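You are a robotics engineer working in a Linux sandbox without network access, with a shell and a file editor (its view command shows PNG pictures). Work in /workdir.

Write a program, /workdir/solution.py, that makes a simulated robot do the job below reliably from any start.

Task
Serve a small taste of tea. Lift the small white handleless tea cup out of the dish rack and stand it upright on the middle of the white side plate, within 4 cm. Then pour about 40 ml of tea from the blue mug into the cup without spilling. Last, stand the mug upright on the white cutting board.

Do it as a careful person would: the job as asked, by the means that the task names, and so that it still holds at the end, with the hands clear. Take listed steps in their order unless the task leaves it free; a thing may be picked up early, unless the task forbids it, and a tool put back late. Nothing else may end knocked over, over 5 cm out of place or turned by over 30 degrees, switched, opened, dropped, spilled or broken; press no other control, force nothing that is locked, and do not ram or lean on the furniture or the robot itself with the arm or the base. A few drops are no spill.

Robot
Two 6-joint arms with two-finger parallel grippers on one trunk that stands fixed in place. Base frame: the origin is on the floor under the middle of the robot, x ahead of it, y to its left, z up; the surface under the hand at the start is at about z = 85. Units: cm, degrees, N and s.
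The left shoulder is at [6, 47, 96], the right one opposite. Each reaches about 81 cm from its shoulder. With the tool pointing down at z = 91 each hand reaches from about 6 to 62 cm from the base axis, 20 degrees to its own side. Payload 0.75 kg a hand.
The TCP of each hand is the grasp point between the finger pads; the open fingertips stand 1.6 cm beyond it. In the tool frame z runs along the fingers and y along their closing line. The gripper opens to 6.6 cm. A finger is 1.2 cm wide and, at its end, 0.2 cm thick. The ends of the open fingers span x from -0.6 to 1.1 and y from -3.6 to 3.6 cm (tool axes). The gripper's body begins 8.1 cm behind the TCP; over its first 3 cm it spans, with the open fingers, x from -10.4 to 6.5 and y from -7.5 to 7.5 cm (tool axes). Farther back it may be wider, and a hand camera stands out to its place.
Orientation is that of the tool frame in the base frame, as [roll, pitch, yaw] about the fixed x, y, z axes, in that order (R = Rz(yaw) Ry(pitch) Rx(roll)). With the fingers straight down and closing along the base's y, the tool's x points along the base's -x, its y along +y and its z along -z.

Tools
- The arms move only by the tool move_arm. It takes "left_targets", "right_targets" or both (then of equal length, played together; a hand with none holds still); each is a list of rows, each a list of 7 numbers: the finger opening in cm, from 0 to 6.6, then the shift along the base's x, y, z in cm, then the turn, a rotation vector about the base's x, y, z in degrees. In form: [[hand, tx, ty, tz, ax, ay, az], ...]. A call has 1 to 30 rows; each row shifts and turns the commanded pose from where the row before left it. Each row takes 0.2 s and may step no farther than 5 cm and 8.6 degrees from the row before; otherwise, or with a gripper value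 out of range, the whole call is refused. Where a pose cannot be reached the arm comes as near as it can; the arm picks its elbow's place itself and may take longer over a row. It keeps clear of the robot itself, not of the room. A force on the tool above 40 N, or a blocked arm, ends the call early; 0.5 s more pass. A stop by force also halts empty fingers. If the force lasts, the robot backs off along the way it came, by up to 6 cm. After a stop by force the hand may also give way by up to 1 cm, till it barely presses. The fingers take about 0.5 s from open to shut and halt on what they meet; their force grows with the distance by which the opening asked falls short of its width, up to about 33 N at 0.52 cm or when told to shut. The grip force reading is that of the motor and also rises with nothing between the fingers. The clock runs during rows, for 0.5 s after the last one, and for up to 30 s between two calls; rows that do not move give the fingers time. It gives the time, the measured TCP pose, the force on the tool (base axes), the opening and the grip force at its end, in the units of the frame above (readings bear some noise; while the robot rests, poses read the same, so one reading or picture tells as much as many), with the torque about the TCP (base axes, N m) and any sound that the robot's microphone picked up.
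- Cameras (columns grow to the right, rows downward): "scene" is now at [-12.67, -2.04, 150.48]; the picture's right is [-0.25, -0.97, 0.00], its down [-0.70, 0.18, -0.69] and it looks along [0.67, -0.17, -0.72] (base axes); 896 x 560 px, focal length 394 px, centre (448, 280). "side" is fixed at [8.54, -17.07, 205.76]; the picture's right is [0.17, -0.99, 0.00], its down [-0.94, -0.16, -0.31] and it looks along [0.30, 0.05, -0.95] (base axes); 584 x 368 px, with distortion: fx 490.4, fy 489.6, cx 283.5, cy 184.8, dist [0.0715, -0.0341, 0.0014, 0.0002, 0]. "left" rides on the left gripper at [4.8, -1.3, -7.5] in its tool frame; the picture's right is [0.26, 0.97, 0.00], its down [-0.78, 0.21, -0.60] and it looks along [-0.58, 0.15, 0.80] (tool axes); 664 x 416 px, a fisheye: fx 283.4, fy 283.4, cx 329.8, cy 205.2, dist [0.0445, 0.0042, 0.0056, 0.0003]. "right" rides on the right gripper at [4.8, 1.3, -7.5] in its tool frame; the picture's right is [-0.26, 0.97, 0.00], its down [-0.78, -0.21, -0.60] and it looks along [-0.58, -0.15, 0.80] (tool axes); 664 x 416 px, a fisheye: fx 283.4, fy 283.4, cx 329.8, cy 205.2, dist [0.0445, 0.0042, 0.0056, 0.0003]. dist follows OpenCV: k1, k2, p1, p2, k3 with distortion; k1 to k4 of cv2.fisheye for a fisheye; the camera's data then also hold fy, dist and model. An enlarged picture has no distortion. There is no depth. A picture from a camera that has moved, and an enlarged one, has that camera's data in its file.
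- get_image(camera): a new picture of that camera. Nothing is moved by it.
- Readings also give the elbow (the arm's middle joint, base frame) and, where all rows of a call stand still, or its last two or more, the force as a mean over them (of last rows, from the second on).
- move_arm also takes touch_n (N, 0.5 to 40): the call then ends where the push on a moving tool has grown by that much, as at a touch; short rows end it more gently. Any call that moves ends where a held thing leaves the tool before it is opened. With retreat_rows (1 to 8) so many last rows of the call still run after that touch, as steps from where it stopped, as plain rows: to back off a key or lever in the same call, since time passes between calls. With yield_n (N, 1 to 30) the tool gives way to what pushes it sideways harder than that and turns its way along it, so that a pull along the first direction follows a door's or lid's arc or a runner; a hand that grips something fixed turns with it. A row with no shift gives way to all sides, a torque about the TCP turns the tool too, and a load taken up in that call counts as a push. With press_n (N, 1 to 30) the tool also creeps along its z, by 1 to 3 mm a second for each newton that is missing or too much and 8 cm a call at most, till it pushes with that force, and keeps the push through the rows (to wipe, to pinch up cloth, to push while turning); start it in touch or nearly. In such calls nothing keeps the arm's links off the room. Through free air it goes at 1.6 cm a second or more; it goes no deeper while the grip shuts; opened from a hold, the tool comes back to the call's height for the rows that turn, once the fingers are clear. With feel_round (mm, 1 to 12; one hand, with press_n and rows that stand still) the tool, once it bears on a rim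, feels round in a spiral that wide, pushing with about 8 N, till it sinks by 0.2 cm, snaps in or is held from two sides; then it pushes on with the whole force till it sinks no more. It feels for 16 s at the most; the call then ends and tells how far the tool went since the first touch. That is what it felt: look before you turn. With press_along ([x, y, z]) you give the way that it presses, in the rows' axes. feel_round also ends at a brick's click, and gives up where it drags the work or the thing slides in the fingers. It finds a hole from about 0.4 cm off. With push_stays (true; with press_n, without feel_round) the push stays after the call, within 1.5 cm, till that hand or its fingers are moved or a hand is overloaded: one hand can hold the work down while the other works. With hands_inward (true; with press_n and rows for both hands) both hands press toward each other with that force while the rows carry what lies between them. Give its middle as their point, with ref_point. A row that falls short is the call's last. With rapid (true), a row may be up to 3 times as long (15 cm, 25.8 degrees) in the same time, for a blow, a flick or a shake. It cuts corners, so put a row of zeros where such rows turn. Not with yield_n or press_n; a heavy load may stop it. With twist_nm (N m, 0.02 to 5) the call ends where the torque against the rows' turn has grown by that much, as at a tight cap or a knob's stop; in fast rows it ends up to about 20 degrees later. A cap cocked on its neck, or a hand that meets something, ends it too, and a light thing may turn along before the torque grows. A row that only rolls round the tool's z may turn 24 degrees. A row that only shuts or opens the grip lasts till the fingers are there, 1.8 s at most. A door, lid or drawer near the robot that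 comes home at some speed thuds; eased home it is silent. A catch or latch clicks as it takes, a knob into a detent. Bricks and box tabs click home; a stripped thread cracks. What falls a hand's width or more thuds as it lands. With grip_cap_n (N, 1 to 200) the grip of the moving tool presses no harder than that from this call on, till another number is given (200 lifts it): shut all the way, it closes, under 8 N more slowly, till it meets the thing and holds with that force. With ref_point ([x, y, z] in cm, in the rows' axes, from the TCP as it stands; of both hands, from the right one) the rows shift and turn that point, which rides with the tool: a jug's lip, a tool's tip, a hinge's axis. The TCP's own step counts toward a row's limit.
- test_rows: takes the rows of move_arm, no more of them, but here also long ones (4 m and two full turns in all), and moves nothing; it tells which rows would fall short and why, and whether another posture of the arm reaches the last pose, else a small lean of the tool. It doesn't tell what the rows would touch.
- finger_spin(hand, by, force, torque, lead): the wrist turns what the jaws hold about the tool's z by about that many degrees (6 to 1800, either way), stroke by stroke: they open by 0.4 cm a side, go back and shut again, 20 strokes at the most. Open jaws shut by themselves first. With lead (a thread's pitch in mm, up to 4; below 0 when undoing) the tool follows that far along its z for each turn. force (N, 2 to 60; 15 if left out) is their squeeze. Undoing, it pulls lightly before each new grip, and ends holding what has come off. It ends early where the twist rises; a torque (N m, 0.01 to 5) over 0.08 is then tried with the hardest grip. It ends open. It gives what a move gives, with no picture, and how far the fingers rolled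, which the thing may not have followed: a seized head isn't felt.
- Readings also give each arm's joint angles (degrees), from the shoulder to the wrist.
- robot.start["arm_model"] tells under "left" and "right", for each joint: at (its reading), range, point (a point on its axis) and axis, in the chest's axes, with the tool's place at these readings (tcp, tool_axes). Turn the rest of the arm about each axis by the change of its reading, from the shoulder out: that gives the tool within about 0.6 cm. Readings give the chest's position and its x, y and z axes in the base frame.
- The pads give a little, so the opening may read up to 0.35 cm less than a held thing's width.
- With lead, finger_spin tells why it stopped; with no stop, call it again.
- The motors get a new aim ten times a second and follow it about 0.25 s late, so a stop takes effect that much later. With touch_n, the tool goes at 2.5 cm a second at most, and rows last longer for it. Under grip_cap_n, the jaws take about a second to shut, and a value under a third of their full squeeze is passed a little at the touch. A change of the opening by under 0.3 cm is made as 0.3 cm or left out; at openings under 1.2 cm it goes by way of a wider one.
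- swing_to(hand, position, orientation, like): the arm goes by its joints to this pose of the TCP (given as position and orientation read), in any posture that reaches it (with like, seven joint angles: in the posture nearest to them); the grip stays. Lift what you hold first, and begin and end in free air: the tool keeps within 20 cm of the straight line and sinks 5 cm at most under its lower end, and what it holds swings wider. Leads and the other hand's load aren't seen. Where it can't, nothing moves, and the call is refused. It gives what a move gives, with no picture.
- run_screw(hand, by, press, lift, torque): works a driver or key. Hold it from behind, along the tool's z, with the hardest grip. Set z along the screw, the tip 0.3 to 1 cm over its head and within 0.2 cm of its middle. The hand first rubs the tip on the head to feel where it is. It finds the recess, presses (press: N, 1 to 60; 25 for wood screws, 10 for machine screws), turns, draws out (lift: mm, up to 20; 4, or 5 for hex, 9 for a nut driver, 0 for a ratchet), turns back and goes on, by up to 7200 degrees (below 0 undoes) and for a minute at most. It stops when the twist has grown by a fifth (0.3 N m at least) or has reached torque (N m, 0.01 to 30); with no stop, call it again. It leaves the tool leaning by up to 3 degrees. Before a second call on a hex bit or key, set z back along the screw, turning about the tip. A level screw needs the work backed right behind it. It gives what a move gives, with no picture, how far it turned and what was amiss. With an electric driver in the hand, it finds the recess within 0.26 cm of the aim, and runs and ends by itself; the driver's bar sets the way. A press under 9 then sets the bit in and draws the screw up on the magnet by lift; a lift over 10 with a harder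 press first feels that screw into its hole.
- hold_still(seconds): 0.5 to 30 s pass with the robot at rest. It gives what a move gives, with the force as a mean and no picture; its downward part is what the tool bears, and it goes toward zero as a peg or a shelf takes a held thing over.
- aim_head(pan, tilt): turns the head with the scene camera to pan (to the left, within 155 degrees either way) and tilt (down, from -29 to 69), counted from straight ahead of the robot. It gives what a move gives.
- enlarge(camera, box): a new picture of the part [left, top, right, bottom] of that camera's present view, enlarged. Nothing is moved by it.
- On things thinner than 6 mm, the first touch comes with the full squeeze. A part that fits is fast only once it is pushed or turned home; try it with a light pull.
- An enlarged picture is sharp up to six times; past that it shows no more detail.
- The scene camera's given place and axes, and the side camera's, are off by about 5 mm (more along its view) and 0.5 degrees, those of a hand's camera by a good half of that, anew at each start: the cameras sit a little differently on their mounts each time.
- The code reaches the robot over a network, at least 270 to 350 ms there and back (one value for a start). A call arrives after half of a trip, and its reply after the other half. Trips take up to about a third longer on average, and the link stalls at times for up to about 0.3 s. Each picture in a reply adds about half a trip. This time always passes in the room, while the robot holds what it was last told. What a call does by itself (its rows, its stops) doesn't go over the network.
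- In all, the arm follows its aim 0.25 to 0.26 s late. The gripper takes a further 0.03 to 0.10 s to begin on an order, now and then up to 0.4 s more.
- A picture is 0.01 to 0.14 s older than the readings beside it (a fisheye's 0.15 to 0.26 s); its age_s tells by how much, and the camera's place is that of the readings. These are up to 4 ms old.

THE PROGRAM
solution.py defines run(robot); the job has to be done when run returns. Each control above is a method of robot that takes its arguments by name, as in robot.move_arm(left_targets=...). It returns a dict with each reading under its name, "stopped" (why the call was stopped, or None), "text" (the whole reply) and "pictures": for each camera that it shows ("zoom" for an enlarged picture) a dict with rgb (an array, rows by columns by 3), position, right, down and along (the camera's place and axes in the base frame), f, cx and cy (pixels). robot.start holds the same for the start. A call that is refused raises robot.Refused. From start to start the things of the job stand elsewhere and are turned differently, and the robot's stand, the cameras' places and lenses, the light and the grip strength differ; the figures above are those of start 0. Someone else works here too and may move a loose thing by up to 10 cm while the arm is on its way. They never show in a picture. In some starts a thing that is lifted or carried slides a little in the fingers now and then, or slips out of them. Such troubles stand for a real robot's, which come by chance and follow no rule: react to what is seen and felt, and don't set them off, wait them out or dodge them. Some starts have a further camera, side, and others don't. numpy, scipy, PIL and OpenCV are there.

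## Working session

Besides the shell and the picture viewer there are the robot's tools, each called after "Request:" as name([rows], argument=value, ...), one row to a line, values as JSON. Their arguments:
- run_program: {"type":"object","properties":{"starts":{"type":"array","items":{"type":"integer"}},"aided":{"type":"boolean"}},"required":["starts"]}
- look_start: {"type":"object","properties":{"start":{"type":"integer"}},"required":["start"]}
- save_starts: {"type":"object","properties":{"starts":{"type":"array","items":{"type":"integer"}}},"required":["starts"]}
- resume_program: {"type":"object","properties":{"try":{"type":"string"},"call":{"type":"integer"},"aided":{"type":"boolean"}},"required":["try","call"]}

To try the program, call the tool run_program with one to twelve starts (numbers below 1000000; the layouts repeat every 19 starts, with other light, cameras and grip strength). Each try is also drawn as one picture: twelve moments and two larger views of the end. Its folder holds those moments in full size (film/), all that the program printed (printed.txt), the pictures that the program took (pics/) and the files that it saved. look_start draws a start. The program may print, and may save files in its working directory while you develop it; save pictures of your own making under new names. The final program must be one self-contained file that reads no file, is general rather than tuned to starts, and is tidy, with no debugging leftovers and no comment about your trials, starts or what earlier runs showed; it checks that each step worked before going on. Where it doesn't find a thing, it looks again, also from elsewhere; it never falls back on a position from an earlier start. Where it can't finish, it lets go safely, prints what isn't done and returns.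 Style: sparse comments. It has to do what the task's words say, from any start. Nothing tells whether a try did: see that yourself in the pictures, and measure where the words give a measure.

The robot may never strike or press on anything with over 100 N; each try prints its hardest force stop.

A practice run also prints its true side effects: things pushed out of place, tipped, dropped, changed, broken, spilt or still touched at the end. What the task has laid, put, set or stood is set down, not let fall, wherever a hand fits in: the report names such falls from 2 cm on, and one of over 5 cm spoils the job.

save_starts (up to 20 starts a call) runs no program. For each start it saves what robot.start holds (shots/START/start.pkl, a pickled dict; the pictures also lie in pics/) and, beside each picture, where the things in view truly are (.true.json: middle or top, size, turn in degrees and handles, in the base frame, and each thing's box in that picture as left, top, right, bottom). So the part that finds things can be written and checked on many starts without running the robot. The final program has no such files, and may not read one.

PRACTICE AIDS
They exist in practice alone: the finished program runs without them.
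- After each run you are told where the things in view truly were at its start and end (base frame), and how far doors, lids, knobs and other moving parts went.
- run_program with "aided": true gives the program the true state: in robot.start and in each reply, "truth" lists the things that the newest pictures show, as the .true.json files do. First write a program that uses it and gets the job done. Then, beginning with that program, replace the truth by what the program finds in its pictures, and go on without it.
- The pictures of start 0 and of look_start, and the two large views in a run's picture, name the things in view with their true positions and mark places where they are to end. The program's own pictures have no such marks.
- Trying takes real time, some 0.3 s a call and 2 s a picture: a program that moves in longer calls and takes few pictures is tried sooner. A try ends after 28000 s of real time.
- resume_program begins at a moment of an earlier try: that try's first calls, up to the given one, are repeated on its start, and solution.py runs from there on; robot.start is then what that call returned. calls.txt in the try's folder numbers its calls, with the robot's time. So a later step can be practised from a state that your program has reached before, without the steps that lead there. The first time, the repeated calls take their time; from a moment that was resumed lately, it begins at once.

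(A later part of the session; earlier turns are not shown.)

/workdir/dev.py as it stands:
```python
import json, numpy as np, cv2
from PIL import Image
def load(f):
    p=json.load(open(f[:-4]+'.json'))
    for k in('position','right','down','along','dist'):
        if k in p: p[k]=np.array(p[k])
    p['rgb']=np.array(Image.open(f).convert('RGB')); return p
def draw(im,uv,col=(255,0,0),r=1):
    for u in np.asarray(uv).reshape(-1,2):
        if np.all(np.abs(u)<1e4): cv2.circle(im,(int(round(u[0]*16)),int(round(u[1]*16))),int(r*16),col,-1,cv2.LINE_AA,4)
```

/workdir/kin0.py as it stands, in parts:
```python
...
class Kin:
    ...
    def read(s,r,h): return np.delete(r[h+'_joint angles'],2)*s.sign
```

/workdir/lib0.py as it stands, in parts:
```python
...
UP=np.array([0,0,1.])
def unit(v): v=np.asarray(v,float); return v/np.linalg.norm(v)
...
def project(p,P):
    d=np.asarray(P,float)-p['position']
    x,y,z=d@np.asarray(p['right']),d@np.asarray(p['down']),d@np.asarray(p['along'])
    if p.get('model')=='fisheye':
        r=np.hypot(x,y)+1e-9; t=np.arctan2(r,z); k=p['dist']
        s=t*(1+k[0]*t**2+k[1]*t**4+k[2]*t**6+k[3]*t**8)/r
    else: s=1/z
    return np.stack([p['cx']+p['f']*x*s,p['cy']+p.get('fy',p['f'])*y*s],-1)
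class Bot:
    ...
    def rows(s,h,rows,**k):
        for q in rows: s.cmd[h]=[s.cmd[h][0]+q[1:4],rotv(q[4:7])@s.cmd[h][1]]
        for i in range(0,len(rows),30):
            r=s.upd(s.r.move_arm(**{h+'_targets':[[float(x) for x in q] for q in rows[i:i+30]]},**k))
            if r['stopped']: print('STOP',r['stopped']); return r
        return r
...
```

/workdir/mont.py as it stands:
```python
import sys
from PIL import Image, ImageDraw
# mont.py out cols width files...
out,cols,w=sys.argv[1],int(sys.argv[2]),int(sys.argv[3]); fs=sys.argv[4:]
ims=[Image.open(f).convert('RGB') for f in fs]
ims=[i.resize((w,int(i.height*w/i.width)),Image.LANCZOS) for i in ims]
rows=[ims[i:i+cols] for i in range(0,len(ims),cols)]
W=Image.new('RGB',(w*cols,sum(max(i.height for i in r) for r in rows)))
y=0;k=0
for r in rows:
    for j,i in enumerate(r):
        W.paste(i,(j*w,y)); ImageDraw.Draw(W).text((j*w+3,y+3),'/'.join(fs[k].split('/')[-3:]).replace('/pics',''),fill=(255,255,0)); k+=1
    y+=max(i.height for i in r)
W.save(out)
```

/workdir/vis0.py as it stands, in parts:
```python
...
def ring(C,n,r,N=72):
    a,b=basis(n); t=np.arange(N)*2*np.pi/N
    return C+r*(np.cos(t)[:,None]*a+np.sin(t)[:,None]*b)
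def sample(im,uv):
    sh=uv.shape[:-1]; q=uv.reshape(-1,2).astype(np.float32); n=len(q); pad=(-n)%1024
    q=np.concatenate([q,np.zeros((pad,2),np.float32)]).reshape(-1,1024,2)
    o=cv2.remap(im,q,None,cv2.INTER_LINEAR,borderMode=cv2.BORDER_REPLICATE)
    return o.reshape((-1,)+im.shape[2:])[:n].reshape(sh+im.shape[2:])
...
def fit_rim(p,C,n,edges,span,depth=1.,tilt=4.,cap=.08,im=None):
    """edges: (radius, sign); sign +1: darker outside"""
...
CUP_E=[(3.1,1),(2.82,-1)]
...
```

Request:
resume_program(try="009_start0", call=58, aided=true)

```text
start 0: the program ran to its end; ended at 179 s after 72 calls; force stops 0; side effects: tea mug tipped; tea mug is still touched; picture: runs/010_start0/film.png
truly, at the start (base frame, cm): small tea cup middle [58.0, -7.8, 93.2], turned -90.0 degrees; side plate top [35.0, 9.1, 85.6], turned 176.0 degrees; mug middle [32.2, -12.5, 89.7], turned 132.0 degrees; board top [38.1, -39.7, 86.1], turned -94.0 degrees; beaded rice bowl middle [62.1, -16.3, 123.6], turned -60.0 degrees; plastic board middle [38.1, -39.7, 85.5], turned -94.0 degrees; dish rack middle [63.0, -4.3, 106.0], turned -90.0 degrees; beaded rice bowl middle [60.3, -17.8, 92.8], turned -90.0 degrees
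truly, at the end (base frame, cm): small tea cup middle [35.6, 8.9, 89.1], turned -65.0 degrees; side plate top [35.0, 9.1, 85.6], turned 176.0 degrees; mug middle [39.4, 0.9, 95.6], turned 19.0 degrees; board top [38.1, -39.7, 86.1], turned -94.0 degrees; side plate middle [35.0, 9.1, 86.0], turned 176.0 degrees; cream soup bowl middle [60.0, 1.4, 97.8], turned -90.0 degrees; cream soup bowl middle [60.0, 1.3, 96.4], turned -90.0 degrees; cream soup bowl middle [60.0, 1.4, 95.1], turned -90.0 degrees; cream soup bowl middle [60.1, 1.4, 93.7], turned -90.0 degrees; cream soup bowl middle [60.0, 1.4, 92.4], turned -90.0 degrees; dish rack middle [62.8, -4.4, 106.0], turned -90.0 degrees; plastic board middle [38.1, -39.7, 85.5], turned -94.0 degrees; beaded rice bowl middle [60.2, -17.9, 92.8], turned -90.0 degrees; patterned side plate middle [68.9, -7.1, 94.5], turned -99.0 degrees; beaded rice bowl middle [62.0, -16.4, 123.6], turned -60.0 degrees
[ 37.41   1.95 100.37] err [-0.05 -0.02  0.16] [ 0.3 -0.   0.1] gain [1.  0.6] q [-48  14  97 -43  30 -32] open 0.48
   TRUE  mug ([39.0, 2.0, 95.1], 19.0, 51, [88.9, 101.3])
53 t=135.6 left at [ 37.47   2.18 100.2 ] err [ 0.07 -0.02 -0.13] [-0.3 -0.1 -0.2] gain [1.  0.6] q [-47  13 100 -54  28 -21] open 0.48
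   TRUE  mug ([39.0, 2.0, 94.9], 19.0, 54, [88.7, 101.1])
56 t=138.8 left at [ 37.35   2.45 100.59] err [0.02 0.01 0.13] [-0.1 -0.1  0.4] gain [1.  0.6] q [-47  12 103 -62  26 -14] open 0.48
   TRUE  mug ([38.9, 2.0, 95.3], 19.0, 57, [89.2, 101.4])
59 t=142.3 left at [ 37.43   2.73 100.54] err [ 0.17  0.03 -0.05] [ 0.  -0.1  0.3] gain [1.  0.6] q [-46  12 105 -73  26  -3] open 0.48
   TRUE  mug ([39.0, 2.1, 95.3], 19.0, 60, [89.2, 101.3])
62 t=145.8 left at [ 37.17   2.99 100.72] err [-0.02  0.02 -0.  ] [-0.   0.1  0.1] gain [1.  0.6] q [-45  11 108 -84  26   8] open 0.48
   TRUE  mug ([38.7, 2.0, 95.4], 18.0, 63, [89.5, 101.4])
65 t=149.2 left at [ 37.11   3.31 100.9 ] err [-0.    0.05  0.06] [ 0.3 -0.2 -0.1] gain [1.  0.6] q [-45  10 110 -93  27  18] open 0.48
   TRUE  mug ([38.7, 2.2, 95.7], 18.0, 65, [89.8, 101.5])
68 t=152.7 left at [ 37.07   3.59 101.04] err [0.04 0.03 0.09] [-0.3  0.   0.3] gain [1.  0.6] q [ -44   10  112 -104   29   28] open 0.48
   TRUE  mug ([38.6, 2.1, 95.8], 18.0, 68, [90.1, 101.6])
71 t=156.0 left at [ 36.89   3.92 101.17] err [-0.06  0.05  0.12] [ 0.1  0.2 -0.2] gain [1.  0.6] q [ -44   10  114 -110   32   34] open 0.48
   TRUE  mug ([38.4, 2.2, 96.0], 17.0, 71, [90.3, 101.6])
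74 t=159.6 left at [ 36.77   4.17 101.46] err [-0.09 -0.03  0.32] [-0.4 -0.6  0.3] gain [1.09 0.6 ] q [ -43   10  116 -119   35   43] open 0.48
   TRUE  mug ([38.3, 2.1, 96.4], 17.0, 75, [91.0, 101.8])
77 t=163.0 left at [ 36.76   4.52 101.3 ] err [-0.01 -0.01  0.08] [0.2 0.1 0.1] gain [1.09 0.6 ] q [ -43   11  118 -122   38   47] open 0.48
   TRUE  mug ([38.3, 2.3, 96.3], 16.0, 77, [91.0, 101.6])
80 t=166.6 left at [ 36.76   4.9  101.27] err [ 0.08  0.02 -0.01] [ 0.1  0.4 -0. ] gain [1.09 0.6 ] q [ -42   11  119 -126   42   51] open 0.48
   TRUE  mug ([38.2, 2.4, 96.4], 16.0, 80, [91.2, 101.5])
83 t=170.0 left at [ 36.75   5.4  101.31] err [ 0.17  0.16 -0.01] [-0.  -0.2  0.4] gain [1.09 0.6 ] q [ -41   12  121 -131   46   57] open 0.48
   TRUE  mug ([38.3, 2.6, 96.6], 16.0, 83, [91.7, 101.5])
 t=177.1 left at [ 37.96   0.04 100.66] err [-0.23  0.05 -0.2 ] [-0.   -0.05 -0.04] [-0.   0.   0.1] gain [1.09 0.6 ] q [-50  19  83 -23  43 -53] open 0.47
```

```bash
cd /workdir; head -24 runs/010_start0/printed.txt | cut -c1-200; ls runs/010_start0/pics/*.png | tr '\n' ' ' | sed 's#runs/010_start0/pics/##g'
```

```text
 t=100.8 left at [28.96 -2.91 97.89] err [ 0.1  -0.22 -0.41] [-0.3 -0.3 -0. ] gain [1. 1.] q [-65  44  38   0  98  90] open 6.6
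FIT [30.55 -5.87 95.17] [-0.21 -1.59 57.28] 0.625
 t=103.3 left at [28.98 -2.73 97.42] err [-0.03 -0.17 -0.05] [ 0.2 -0.  -0.1] gain [1.2 1.7] q [-65  44  38   0  98  90] open 3.0
 t=105.7 left at [29.08 -2.41 93.14] err [0.07 0.15 0.17] [0.1 0.2 0.1] gain [1.2 1.7] q [-65  42  50   0  88  90] open 3.0
   TRUE  mug ([28.7, -6.8, 89.7], -156.0, 0, [85.0, 94.5])
grip 0.48 32.4 [1.3, -7.5, 0.3] [29.03 -2.37 93.17]
   TRUE  mug ([29.1, -6.8, 89.8], -150.0, 0, [85.0, 94.6])
 t=114.0 left at [29.01 -2.59 97.5 ] err [ 0.09 -0.02 -0.77] [-0.02  0.06 -0.61] [ 0.   -0.03  0.03] [-0.   0.1 -0.3] gain [1.  0.6] q [-65  43  40   0  97  90] open 0.48
   TRUE  mug ([29.1, -7.0, 94.1], -150.0, 1, [89.2, 98.9])
 t=124.7 left at [38.5  -2.6  99.59] err [-0.12 -0.22 -0.16] [1.6 0.4 0. ] gain [1.  0.6] q [-54  34  54  -9  70 -67] open 0.48
   TRUE  mug ([39.7, -0.3, 94.9], 21.0, 25, [88.9, 100.9])
 t=127.6 left at [ 38.01   0.21 100.63] err [ 0.05  0.12 -0.07] [-0.   0.5  0.1] gain [1.  0.6] q [-50  19  83 -24  43 -53] open 0.48
   TRUE  mug ([39.4, 1.1, 95.5], 20.0, 41, [89.2, 101.8])
50 t=132.0 left at [ 37.41   1.95 100.37] err [-0.05 -0.02  0.16] [ 0.3 -0.   0.1] gain [1.  0.6] q [-48  14  97 -43  30 -32] open 0.48
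   TRUE  mug ([39.0, 2.0, 95.1], 19.0, 51, [88.9, 101.3])
53 t=135.6 left at [ 37.47   2.18 100.2 ] err [ 0.07 -0.02 -0.13] [-0.3 -0.1 -0.2] gain [1.  0.6] q [-47  13 100 -54  28 -21] open 0.48
   TRUE  mug ([39.0, 2.0, 94.9], 19.0, 54, [88.7, 101.1])
56 t=138.8 left at [ 37.35   2.45 100.59] err [0.02 0.01 0.13] [-0.1 -0.1  0.4] gain [1.  0.6] q [-47  12 103 -62  26 -14] open 0.48
   TRUE  mug ([38.9, 2.0, 95.3], 19.0, 57, [89.2, 101.4])
59 t=142.3 left at [ 37.43   2.73 100.54] err [ 0.17  0.03 -0.05] [ 0.  -0.1  0.3] gain [1.  0.6] q [-46  12 105 -73  26  -3] open 0.48
   TRUE  mug ([39.0, 2.1, 95.3], 19.0, 60, [89.2, 101.3])
62 t=145.8 left at [ 37.17   2.99 100.72] err [-0.02  0.02 -0.  ] [-0.   0.1  0.1] gain [1.  0.6] q [-45  11 108 -84  26   8] open 0.48
   TRUE  mug ([38.7, 2.0, 95.4], 18.0, 63, [89.5, 101.4])
65 t=149.2 left at [ 37.11   3.31 100.9 ] err [-0.    0.05  0.06] [ 0.3 -0.2 -0.1] gain [1.  0.6] q [-45  10 110 -93  27  18] open 0.48
076_scene.png 079_left.png 080_zoom.png 085_left.png 090_left.png 091_zoom.png 095_left.png 097_left.png 098_zoom.png 101_zoom.png 102_left.png 103_zoom.png 106_zoom.png 107_left.png 108_zoom.png 110_zoom.png 111_left.png 112_zoom.png 114_zoom.png 115_left.png 117_zoom.png 119_zoom.png 120_left.png 121_zoom.png 123_zoom.png 124_left.png 125_zoom.png 128_zoom.png 129_left.png 130_zoom.png 132_zoom.png 133_left.png 134_zoom.png 136_zoom.png 137_left.png 138_zoom.png 141_zoom.png 142_left.png 143_zoom.png 145_zoom.png 146_left.png 147_zoom.png 150_zoom.png 151_left.png 152_zoom.png 155_zoom.png 156_left.png 157_zoom.png 
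```

View /workdir/runs/010_start0/film.png

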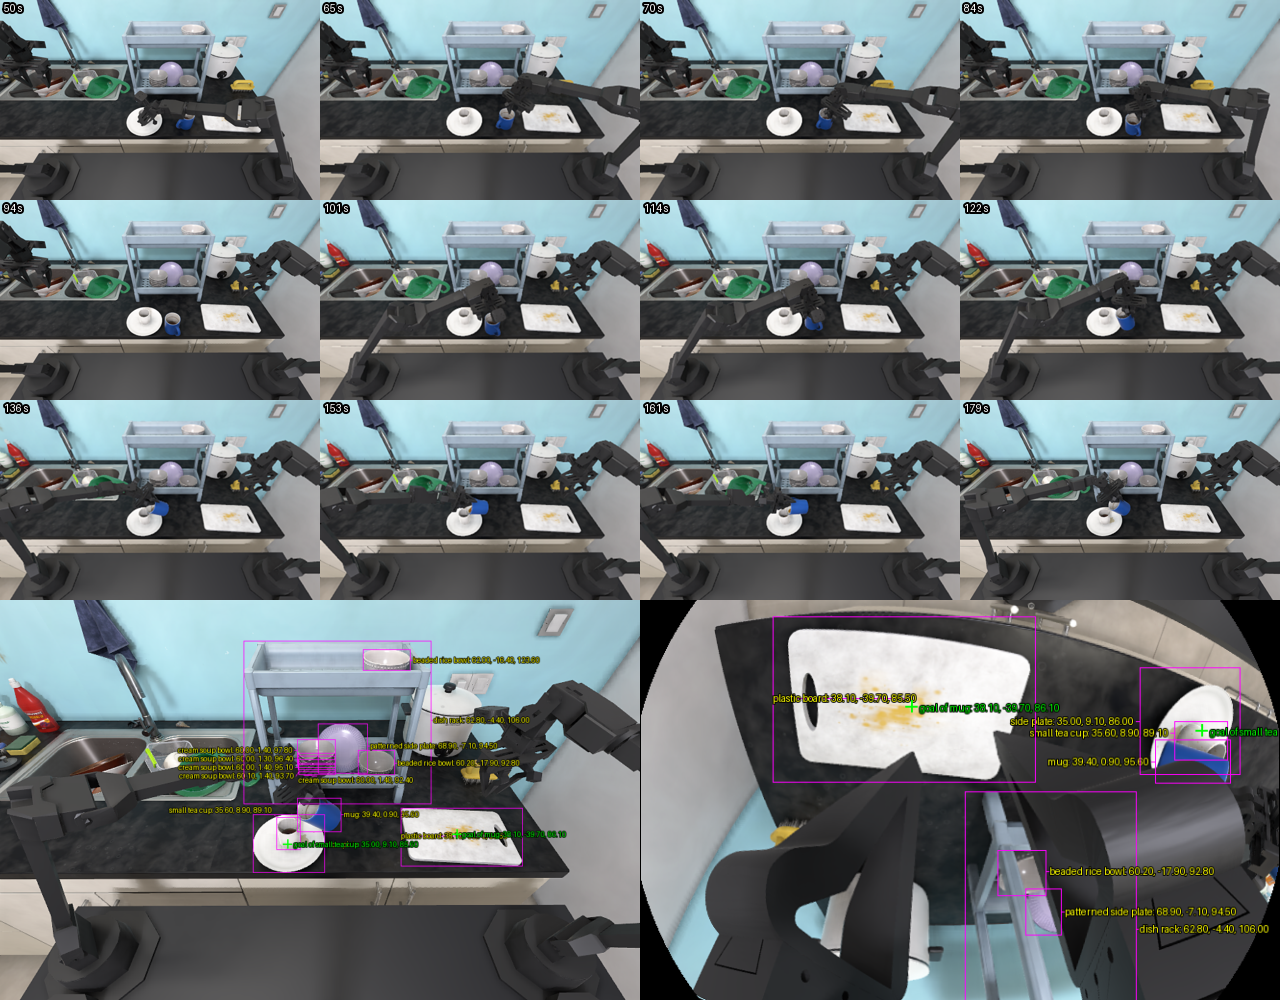

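```bash
cd /workdir; P=runs/010_start0/pics; python3 mont.py pics/a.png 4 400 $P/{101,110,114,119,123,128,132,136,141,145,150,155}_zoom.png; python3 mont.py pics/b.png 4 400 $P/{091,098,103,112,117,121,125,130,134,138,143,147,152,157}_zoom.png $P/090_left.png $P/129_left.png
```

```text
(no output)
```

View /workdir/pics/a.png

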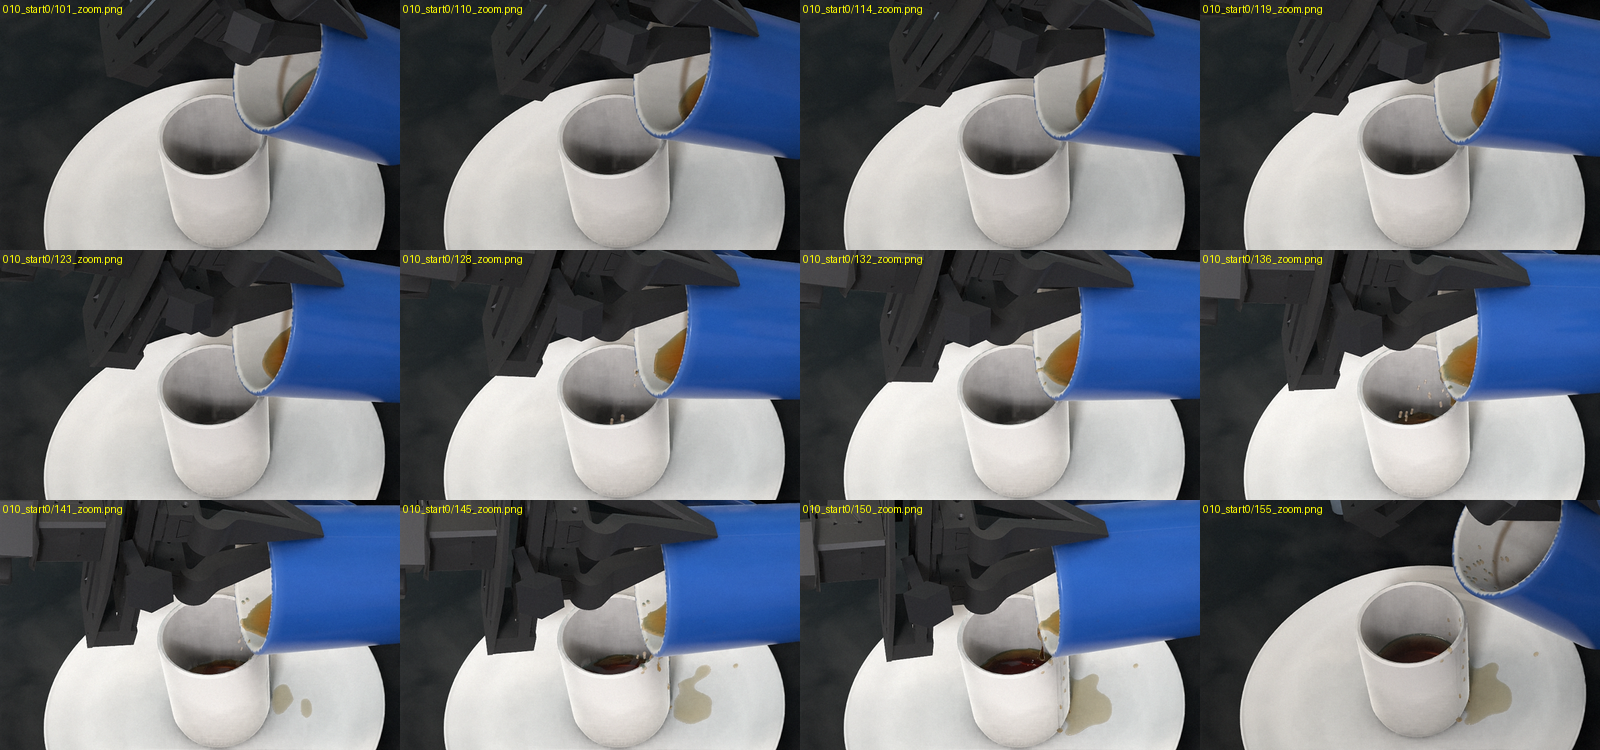

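View /workdir/pics/b.png

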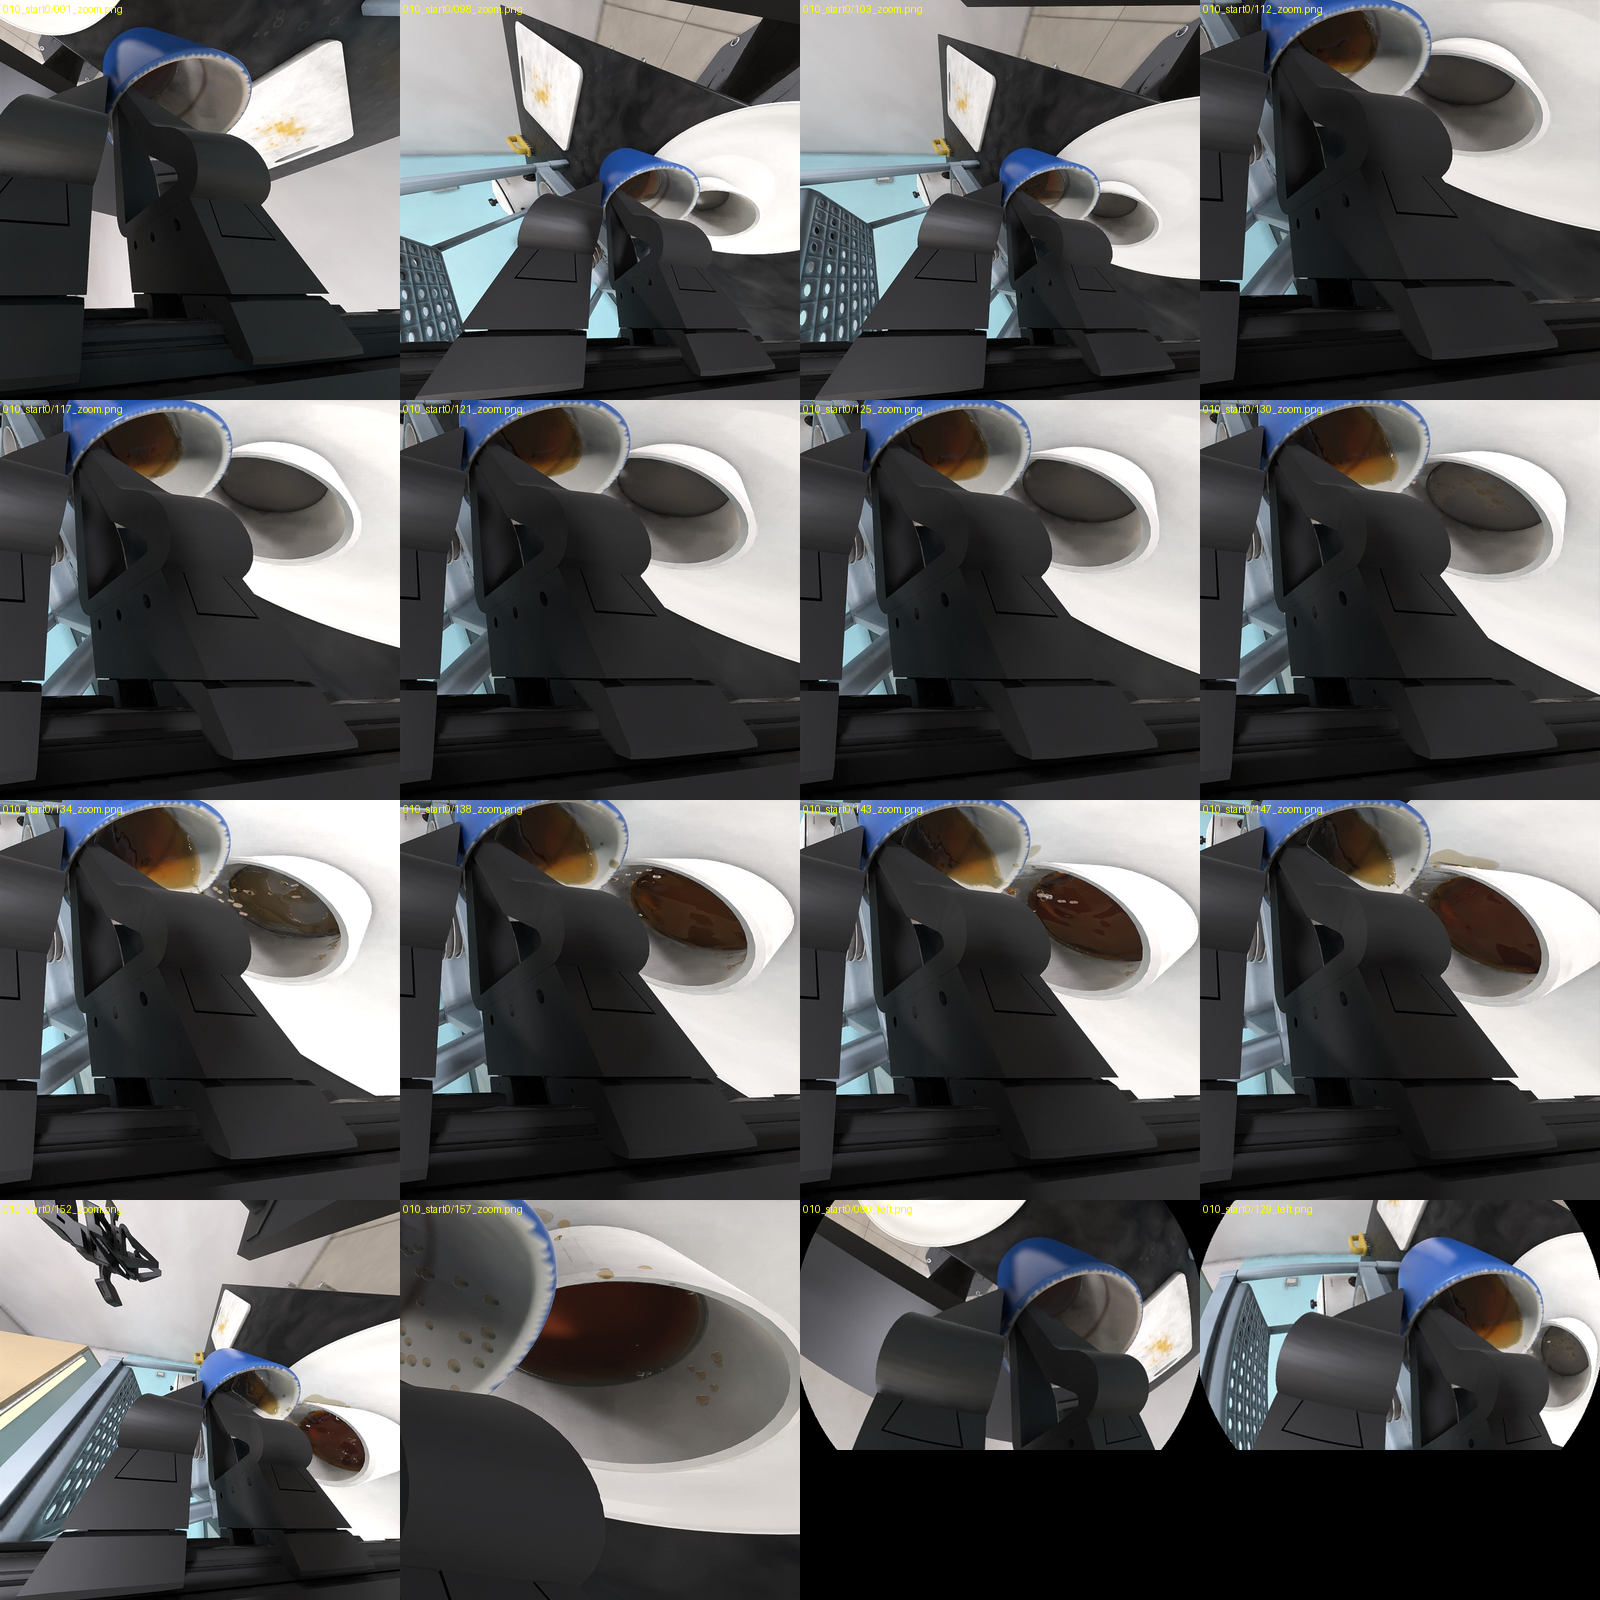

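```bash
cd /workdir; P=runs/010_start0/pics; python3 - <<'EOF'
from PIL import Image
P='runs/010_start0/pics/'
W=Image.new('RGB',(1680,1120))
for k,n in enumerate((128,132,136,141,145,150)):
    im=Image.open(P+f'{n}_zoom.png'); 
    W.paste(im.crop((330,120,730,520)).resize((560,560),Image.LANCZOS),((k%3)*560,(k//3)*560))
print(im.size)
W.save('pics/a.png')
EOF
cat $P/141_zoom.json; cat $P/143_zoom.json; ls $P | head -20
```

```text
(896, 560)
{"position": [-12.31, -0.0, 150.65], "right": [-0.0008, -1.0, 0.0], "down": [-0.7073, 0.0005, -0.7069], "along": [0.7069, -0.0005, -0.7073], "f": 3019.6, "cx": 816.2, "cy": 23.0, "age_s": 0.036}{"position": [30.19, 9.99, 104.22], "right": [-0.3074, 0.1462, -0.9402], "down": [0.5839, 0.8092, -0.0651], "along": [0.7513, -0.5691, -0.3342], "f": 264.1, "cx": 97.3, "cy": 97.3, "age_s": 0.174}076_scene.json
076_scene.png
079_left.json
079_left.png
080_zoom.json
080_zoom.png
085_left.json
085_left.png
090_left.json
090_left.png
091_zoom.json
091_zoom.png
095_left.json
095_left.png
097_left.json
097_left.png
098_zoom.json
098_zoom.png
101_zoom.json
101_zoom.png
```

View /workdir/pics/a.png

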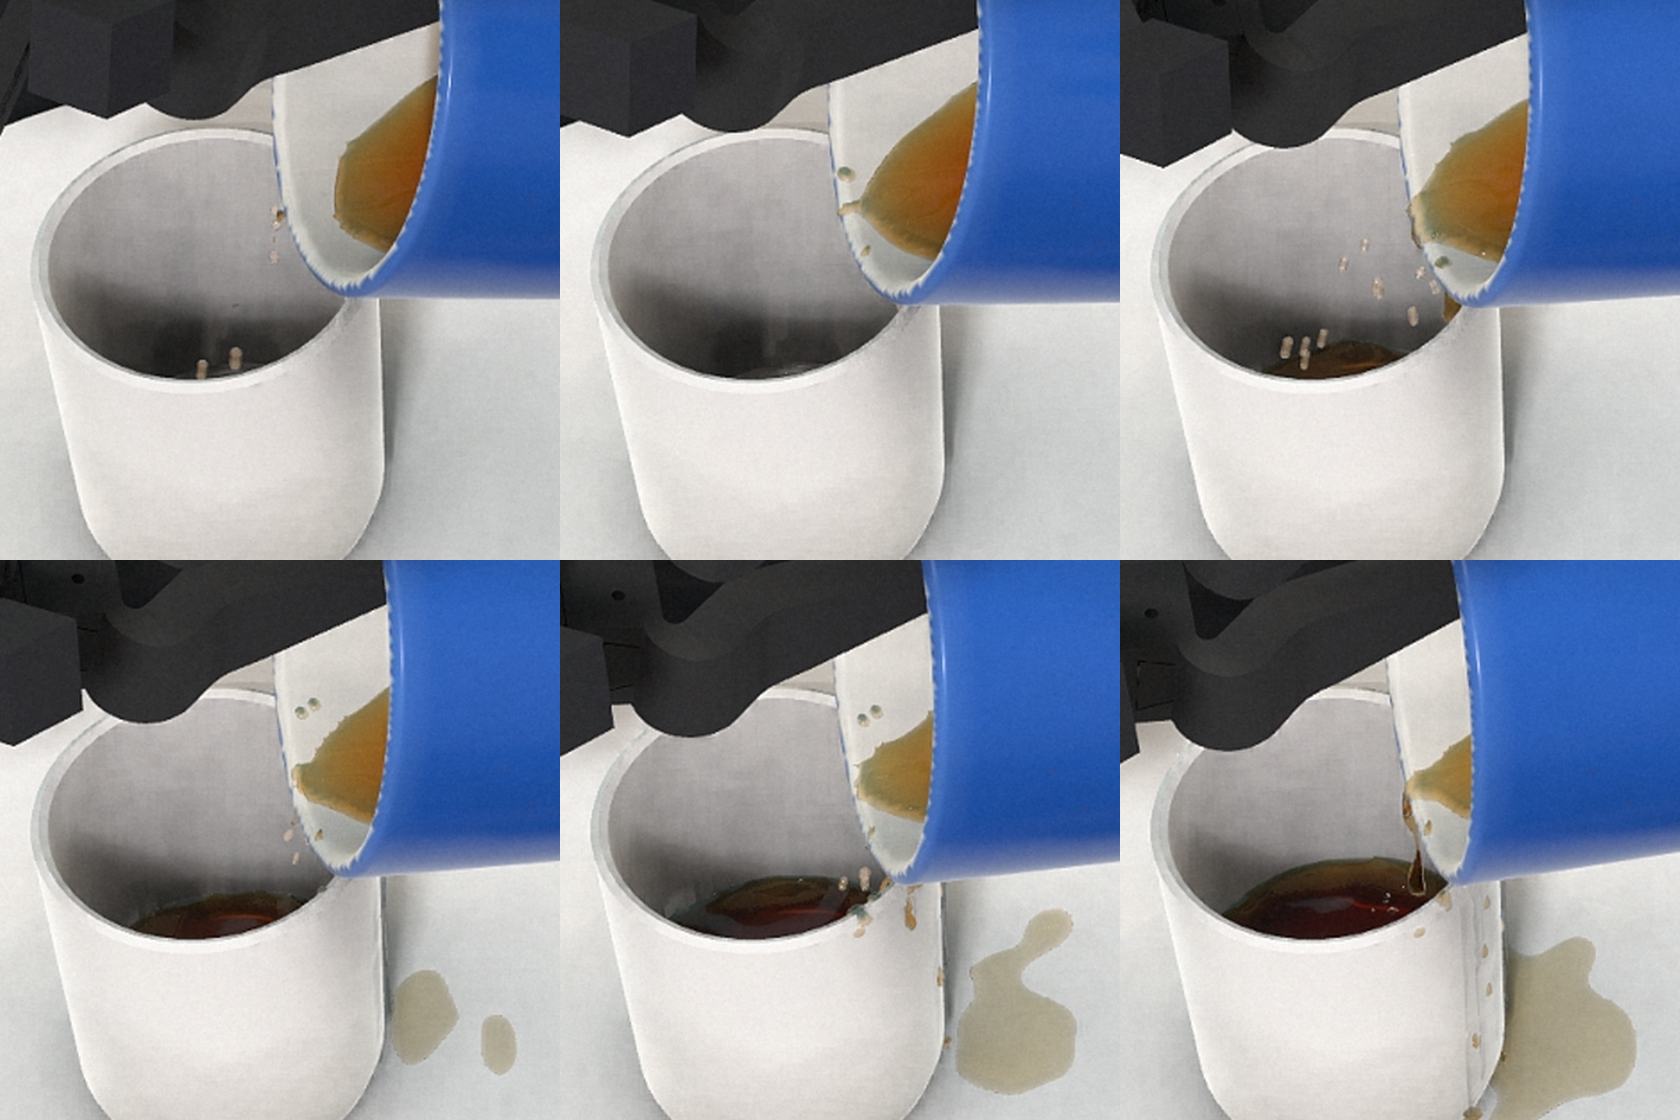

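```bash
cd /workdir; cat > t.py <<'EOF'
exec(open('lib0.py').read()+open('vis0.py').read()+open('dev.py').read())
P='runs/010_start0/pics/'
c=np.array([35.6,8.9,92.6]); rows=[]; ov=[]
def unroll(p,C,n,r,ds,az):
    a=unit(np.cross([0,1,0],n)); b=np.cross(n,a)
    X=C+r*(np.cos(az)[None,:,None]*a+np.sin(az)[None,:,None]*b)-ds[:,None,None]*n
    return sample(p['rgb'],project(p,X))
for k in (97,102,111,120,124,129,133,137,142,146,151,156):
    p=load(P+f'{k:03d}_left.png')
    C,n,q=fit_rim(p,c,UP,CUP_E,2.0,1.5,4)
    print(k,C,n*57.3,round(q,2),p['position'])
    u=unroll(p,C,n,2.8,np.arange(0,8,.025),np.radians(np.arange(-120,120,.75))); 
    u=u.copy(); u[::40,:8]=(255,0,0); rows.append(u)
    im=p['rgb'].copy()
    for r in(3.1,2.82): draw(im,project(p,ring(C,n,r)),r=.8)
    ov.append(im[:,250:])
Image.fromarray(np.vstack([np.hstack(rows[i:i+4]) for i in(0,4,8)])).save('pics/a.png')
Image.fromarray(np.vstack([np.hstack(ov[i:i+4]) for i in(0,4,8)])).save('pics/b.png')
EOF
python3 t.py
```

```text
97 [34.56  9.27 92.87] [ 1.15  4.81 57.09] 0.21 [ 32.27   2.6  107.24]
102 [34.77  9.5  92.31] [ 0.46  2.78 57.23] 0.17 [ 31.36   5.36 106.17]
111 [34.94  9.4  92.2 ] [-3.97  1.05 57.15] 0.25 [ 31.13   6.46 105.82]
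120 [35.05  9.34 92.35] [ 0.69  2.12 57.26] 0.19 [ 30.83   7.49 105.37]
124 [34.99  9.14 93.42] [ 1.43  0.44 57.28] 0.3 [ 30.7    8.06 105.21]
129 [35.28  9.33 92.06] [-1.26 -1.9  57.25] 0.25 [ 30.6    8.55 105.03]
133 [35.68  9.65 90.7 ] [-0.23 -5.98 56.99] 0.23 [ 30.46   9.09 104.85]
137 [35.46  9.41 91.95] [ 4.42 -2.09 57.09] 0.23 [ 30.16   9.49 104.61]
142 [35.58  9.44 91.93] [ 2.39 -1.85 57.22] 0.2 [ 30.19   9.98 104.23]
146 [35.83  9.48 91.41] [ 1.7  -1.88 57.24] 0.21 [ 30.16  10.48 103.89]
151 [35.53  9.36 91.93] [ 5.45 -7.54 56.54] 0.16 [ 30.05  11.07 103.45]
156 [34.69  9.5  92.22] [ 1.68 -0.93 57.27] 0.3 [ 32.21   2.44 107.21]
```

View /workdir/pics/b.png

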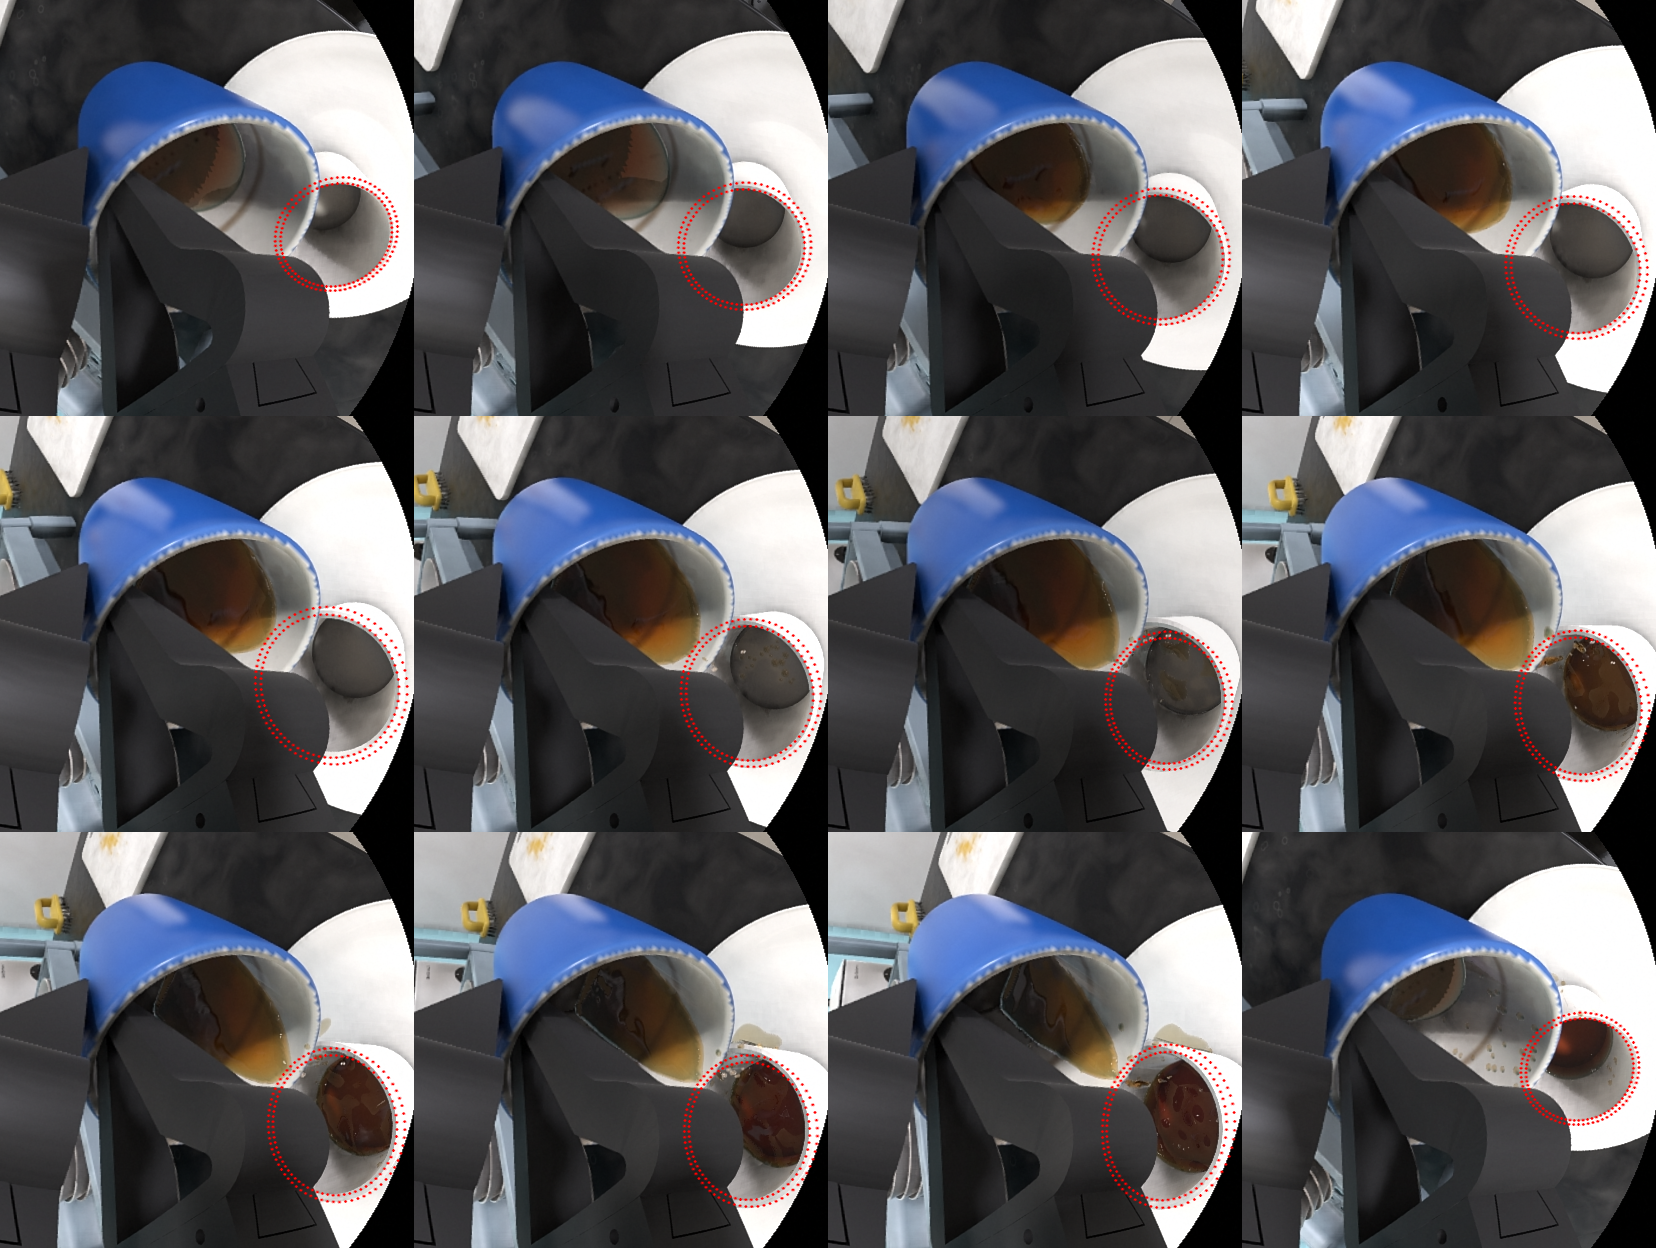

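View /workdir/pics/a.png

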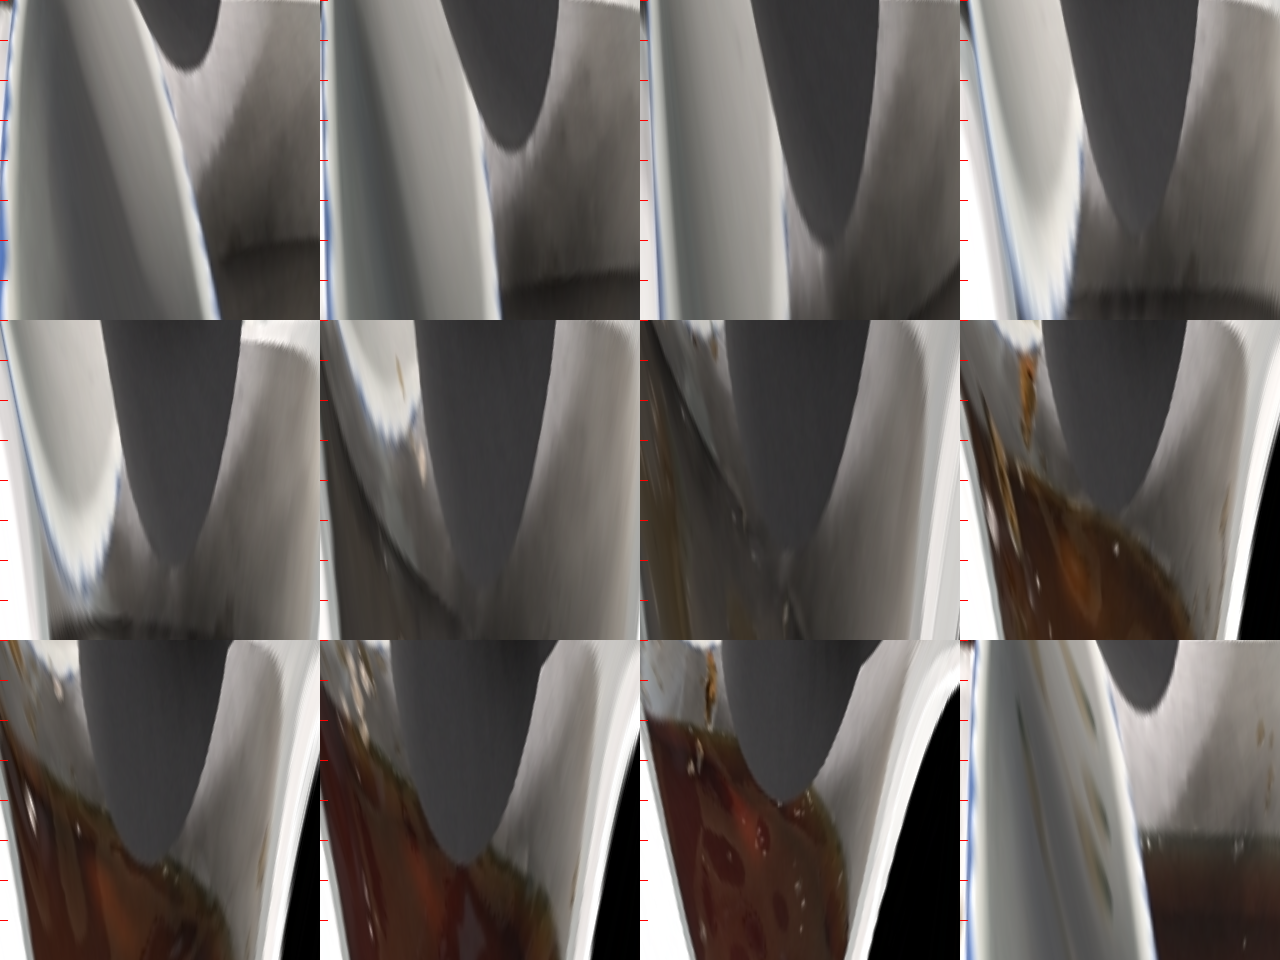

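```bash
cd /workdir; cat > t.py <<'EOF'
exec(open('lib0.py').read()+open('vis0.py').read()+open('dev.py').read())
P='runs/010_start0/pics/'
c=np.array([35.6,8.9,92.6]); rows=[]; ov=[]
def unroll(p,C,r,ds,az):
    v=C-p['position']; az=az+np.arctan2(v[1],v[0])
    X=C+r*np.stack([np.cos(az),np.sin(az),0*az],-1)[None]-ds[:,None,None]*UP
    return sample(p['rgb'],project(p,X))
for k in (101,119,123,128,132,136,141,145,150,155):
    p=load(P+f'{k:03d}_zoom.png')
    C,n,q=fit_rim(p,c,UP,[(3.1,-1),(2.82,-1)],1.5,.01,.01)
    C2,n2,q2=fit_rim(p,c,UP,[(2.82,-1)],1.5,.01,.01)
    print(k,C,round(q,2),C2,round(q2,2))
    C=C2
    u=unroll(p,C,2.8,np.arange(0,8,.025),np.radians(np.arange(90,-90,-.6))); 
    u=u.copy(); u[::40,:8]=(255,0,0); rows.append(u)
    im=p['rgb'].copy()
    for r in(3.1,2.82): draw(im,project(p,ring(C,UP,r,36)),r=1)
    ov.append(im)
Image.fromarray(np.vstack([np.hstack(rows[i:i+5]) for i in(0,5)])).save('pics/a.png')
Image.fromarray(np.hstack([ov[1][190:540,340:640],ov[-1][160:510,340:640]])).resize((1500,875),Image.LANCZOS).save('pics/b.png')
EOF
python3 t.py
```

```text
101 [35.83  8.37 92.71] 0.41 [35.82  8.36 92.7 ] 0.5
119 [35.83  8.37 92.71] 0.42 [35.82  8.36 92.7 ] 0.5
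123 [35.83  8.37 92.71] 0.42 [35.82  8.36 92.7 ] 0.51
128 [35.83  8.37 92.71] 0.42 [35.82  8.36 92.7 ] 0.53
132 [35.83  8.37 92.71] 0.4 [35.82  8.36 92.7 ] 0.54
136 [35.83  8.37 92.71] 0.38 [35.82  8.36 92.7 ] 0.44
141 [35.83  8.37 92.71] 0.41 [35.83  8.36 92.71] 0.49
145 [35.83  8.38 92.71] 0.41 [35.83  8.37 92.71] 0.53
150 [35.84  8.38 92.72] 0.31 [35.84  8.37 92.71] 0.42
155 [35.82  8.36 92.7 ] 0.44 [35.8  8.5 92.7] 0.61
```

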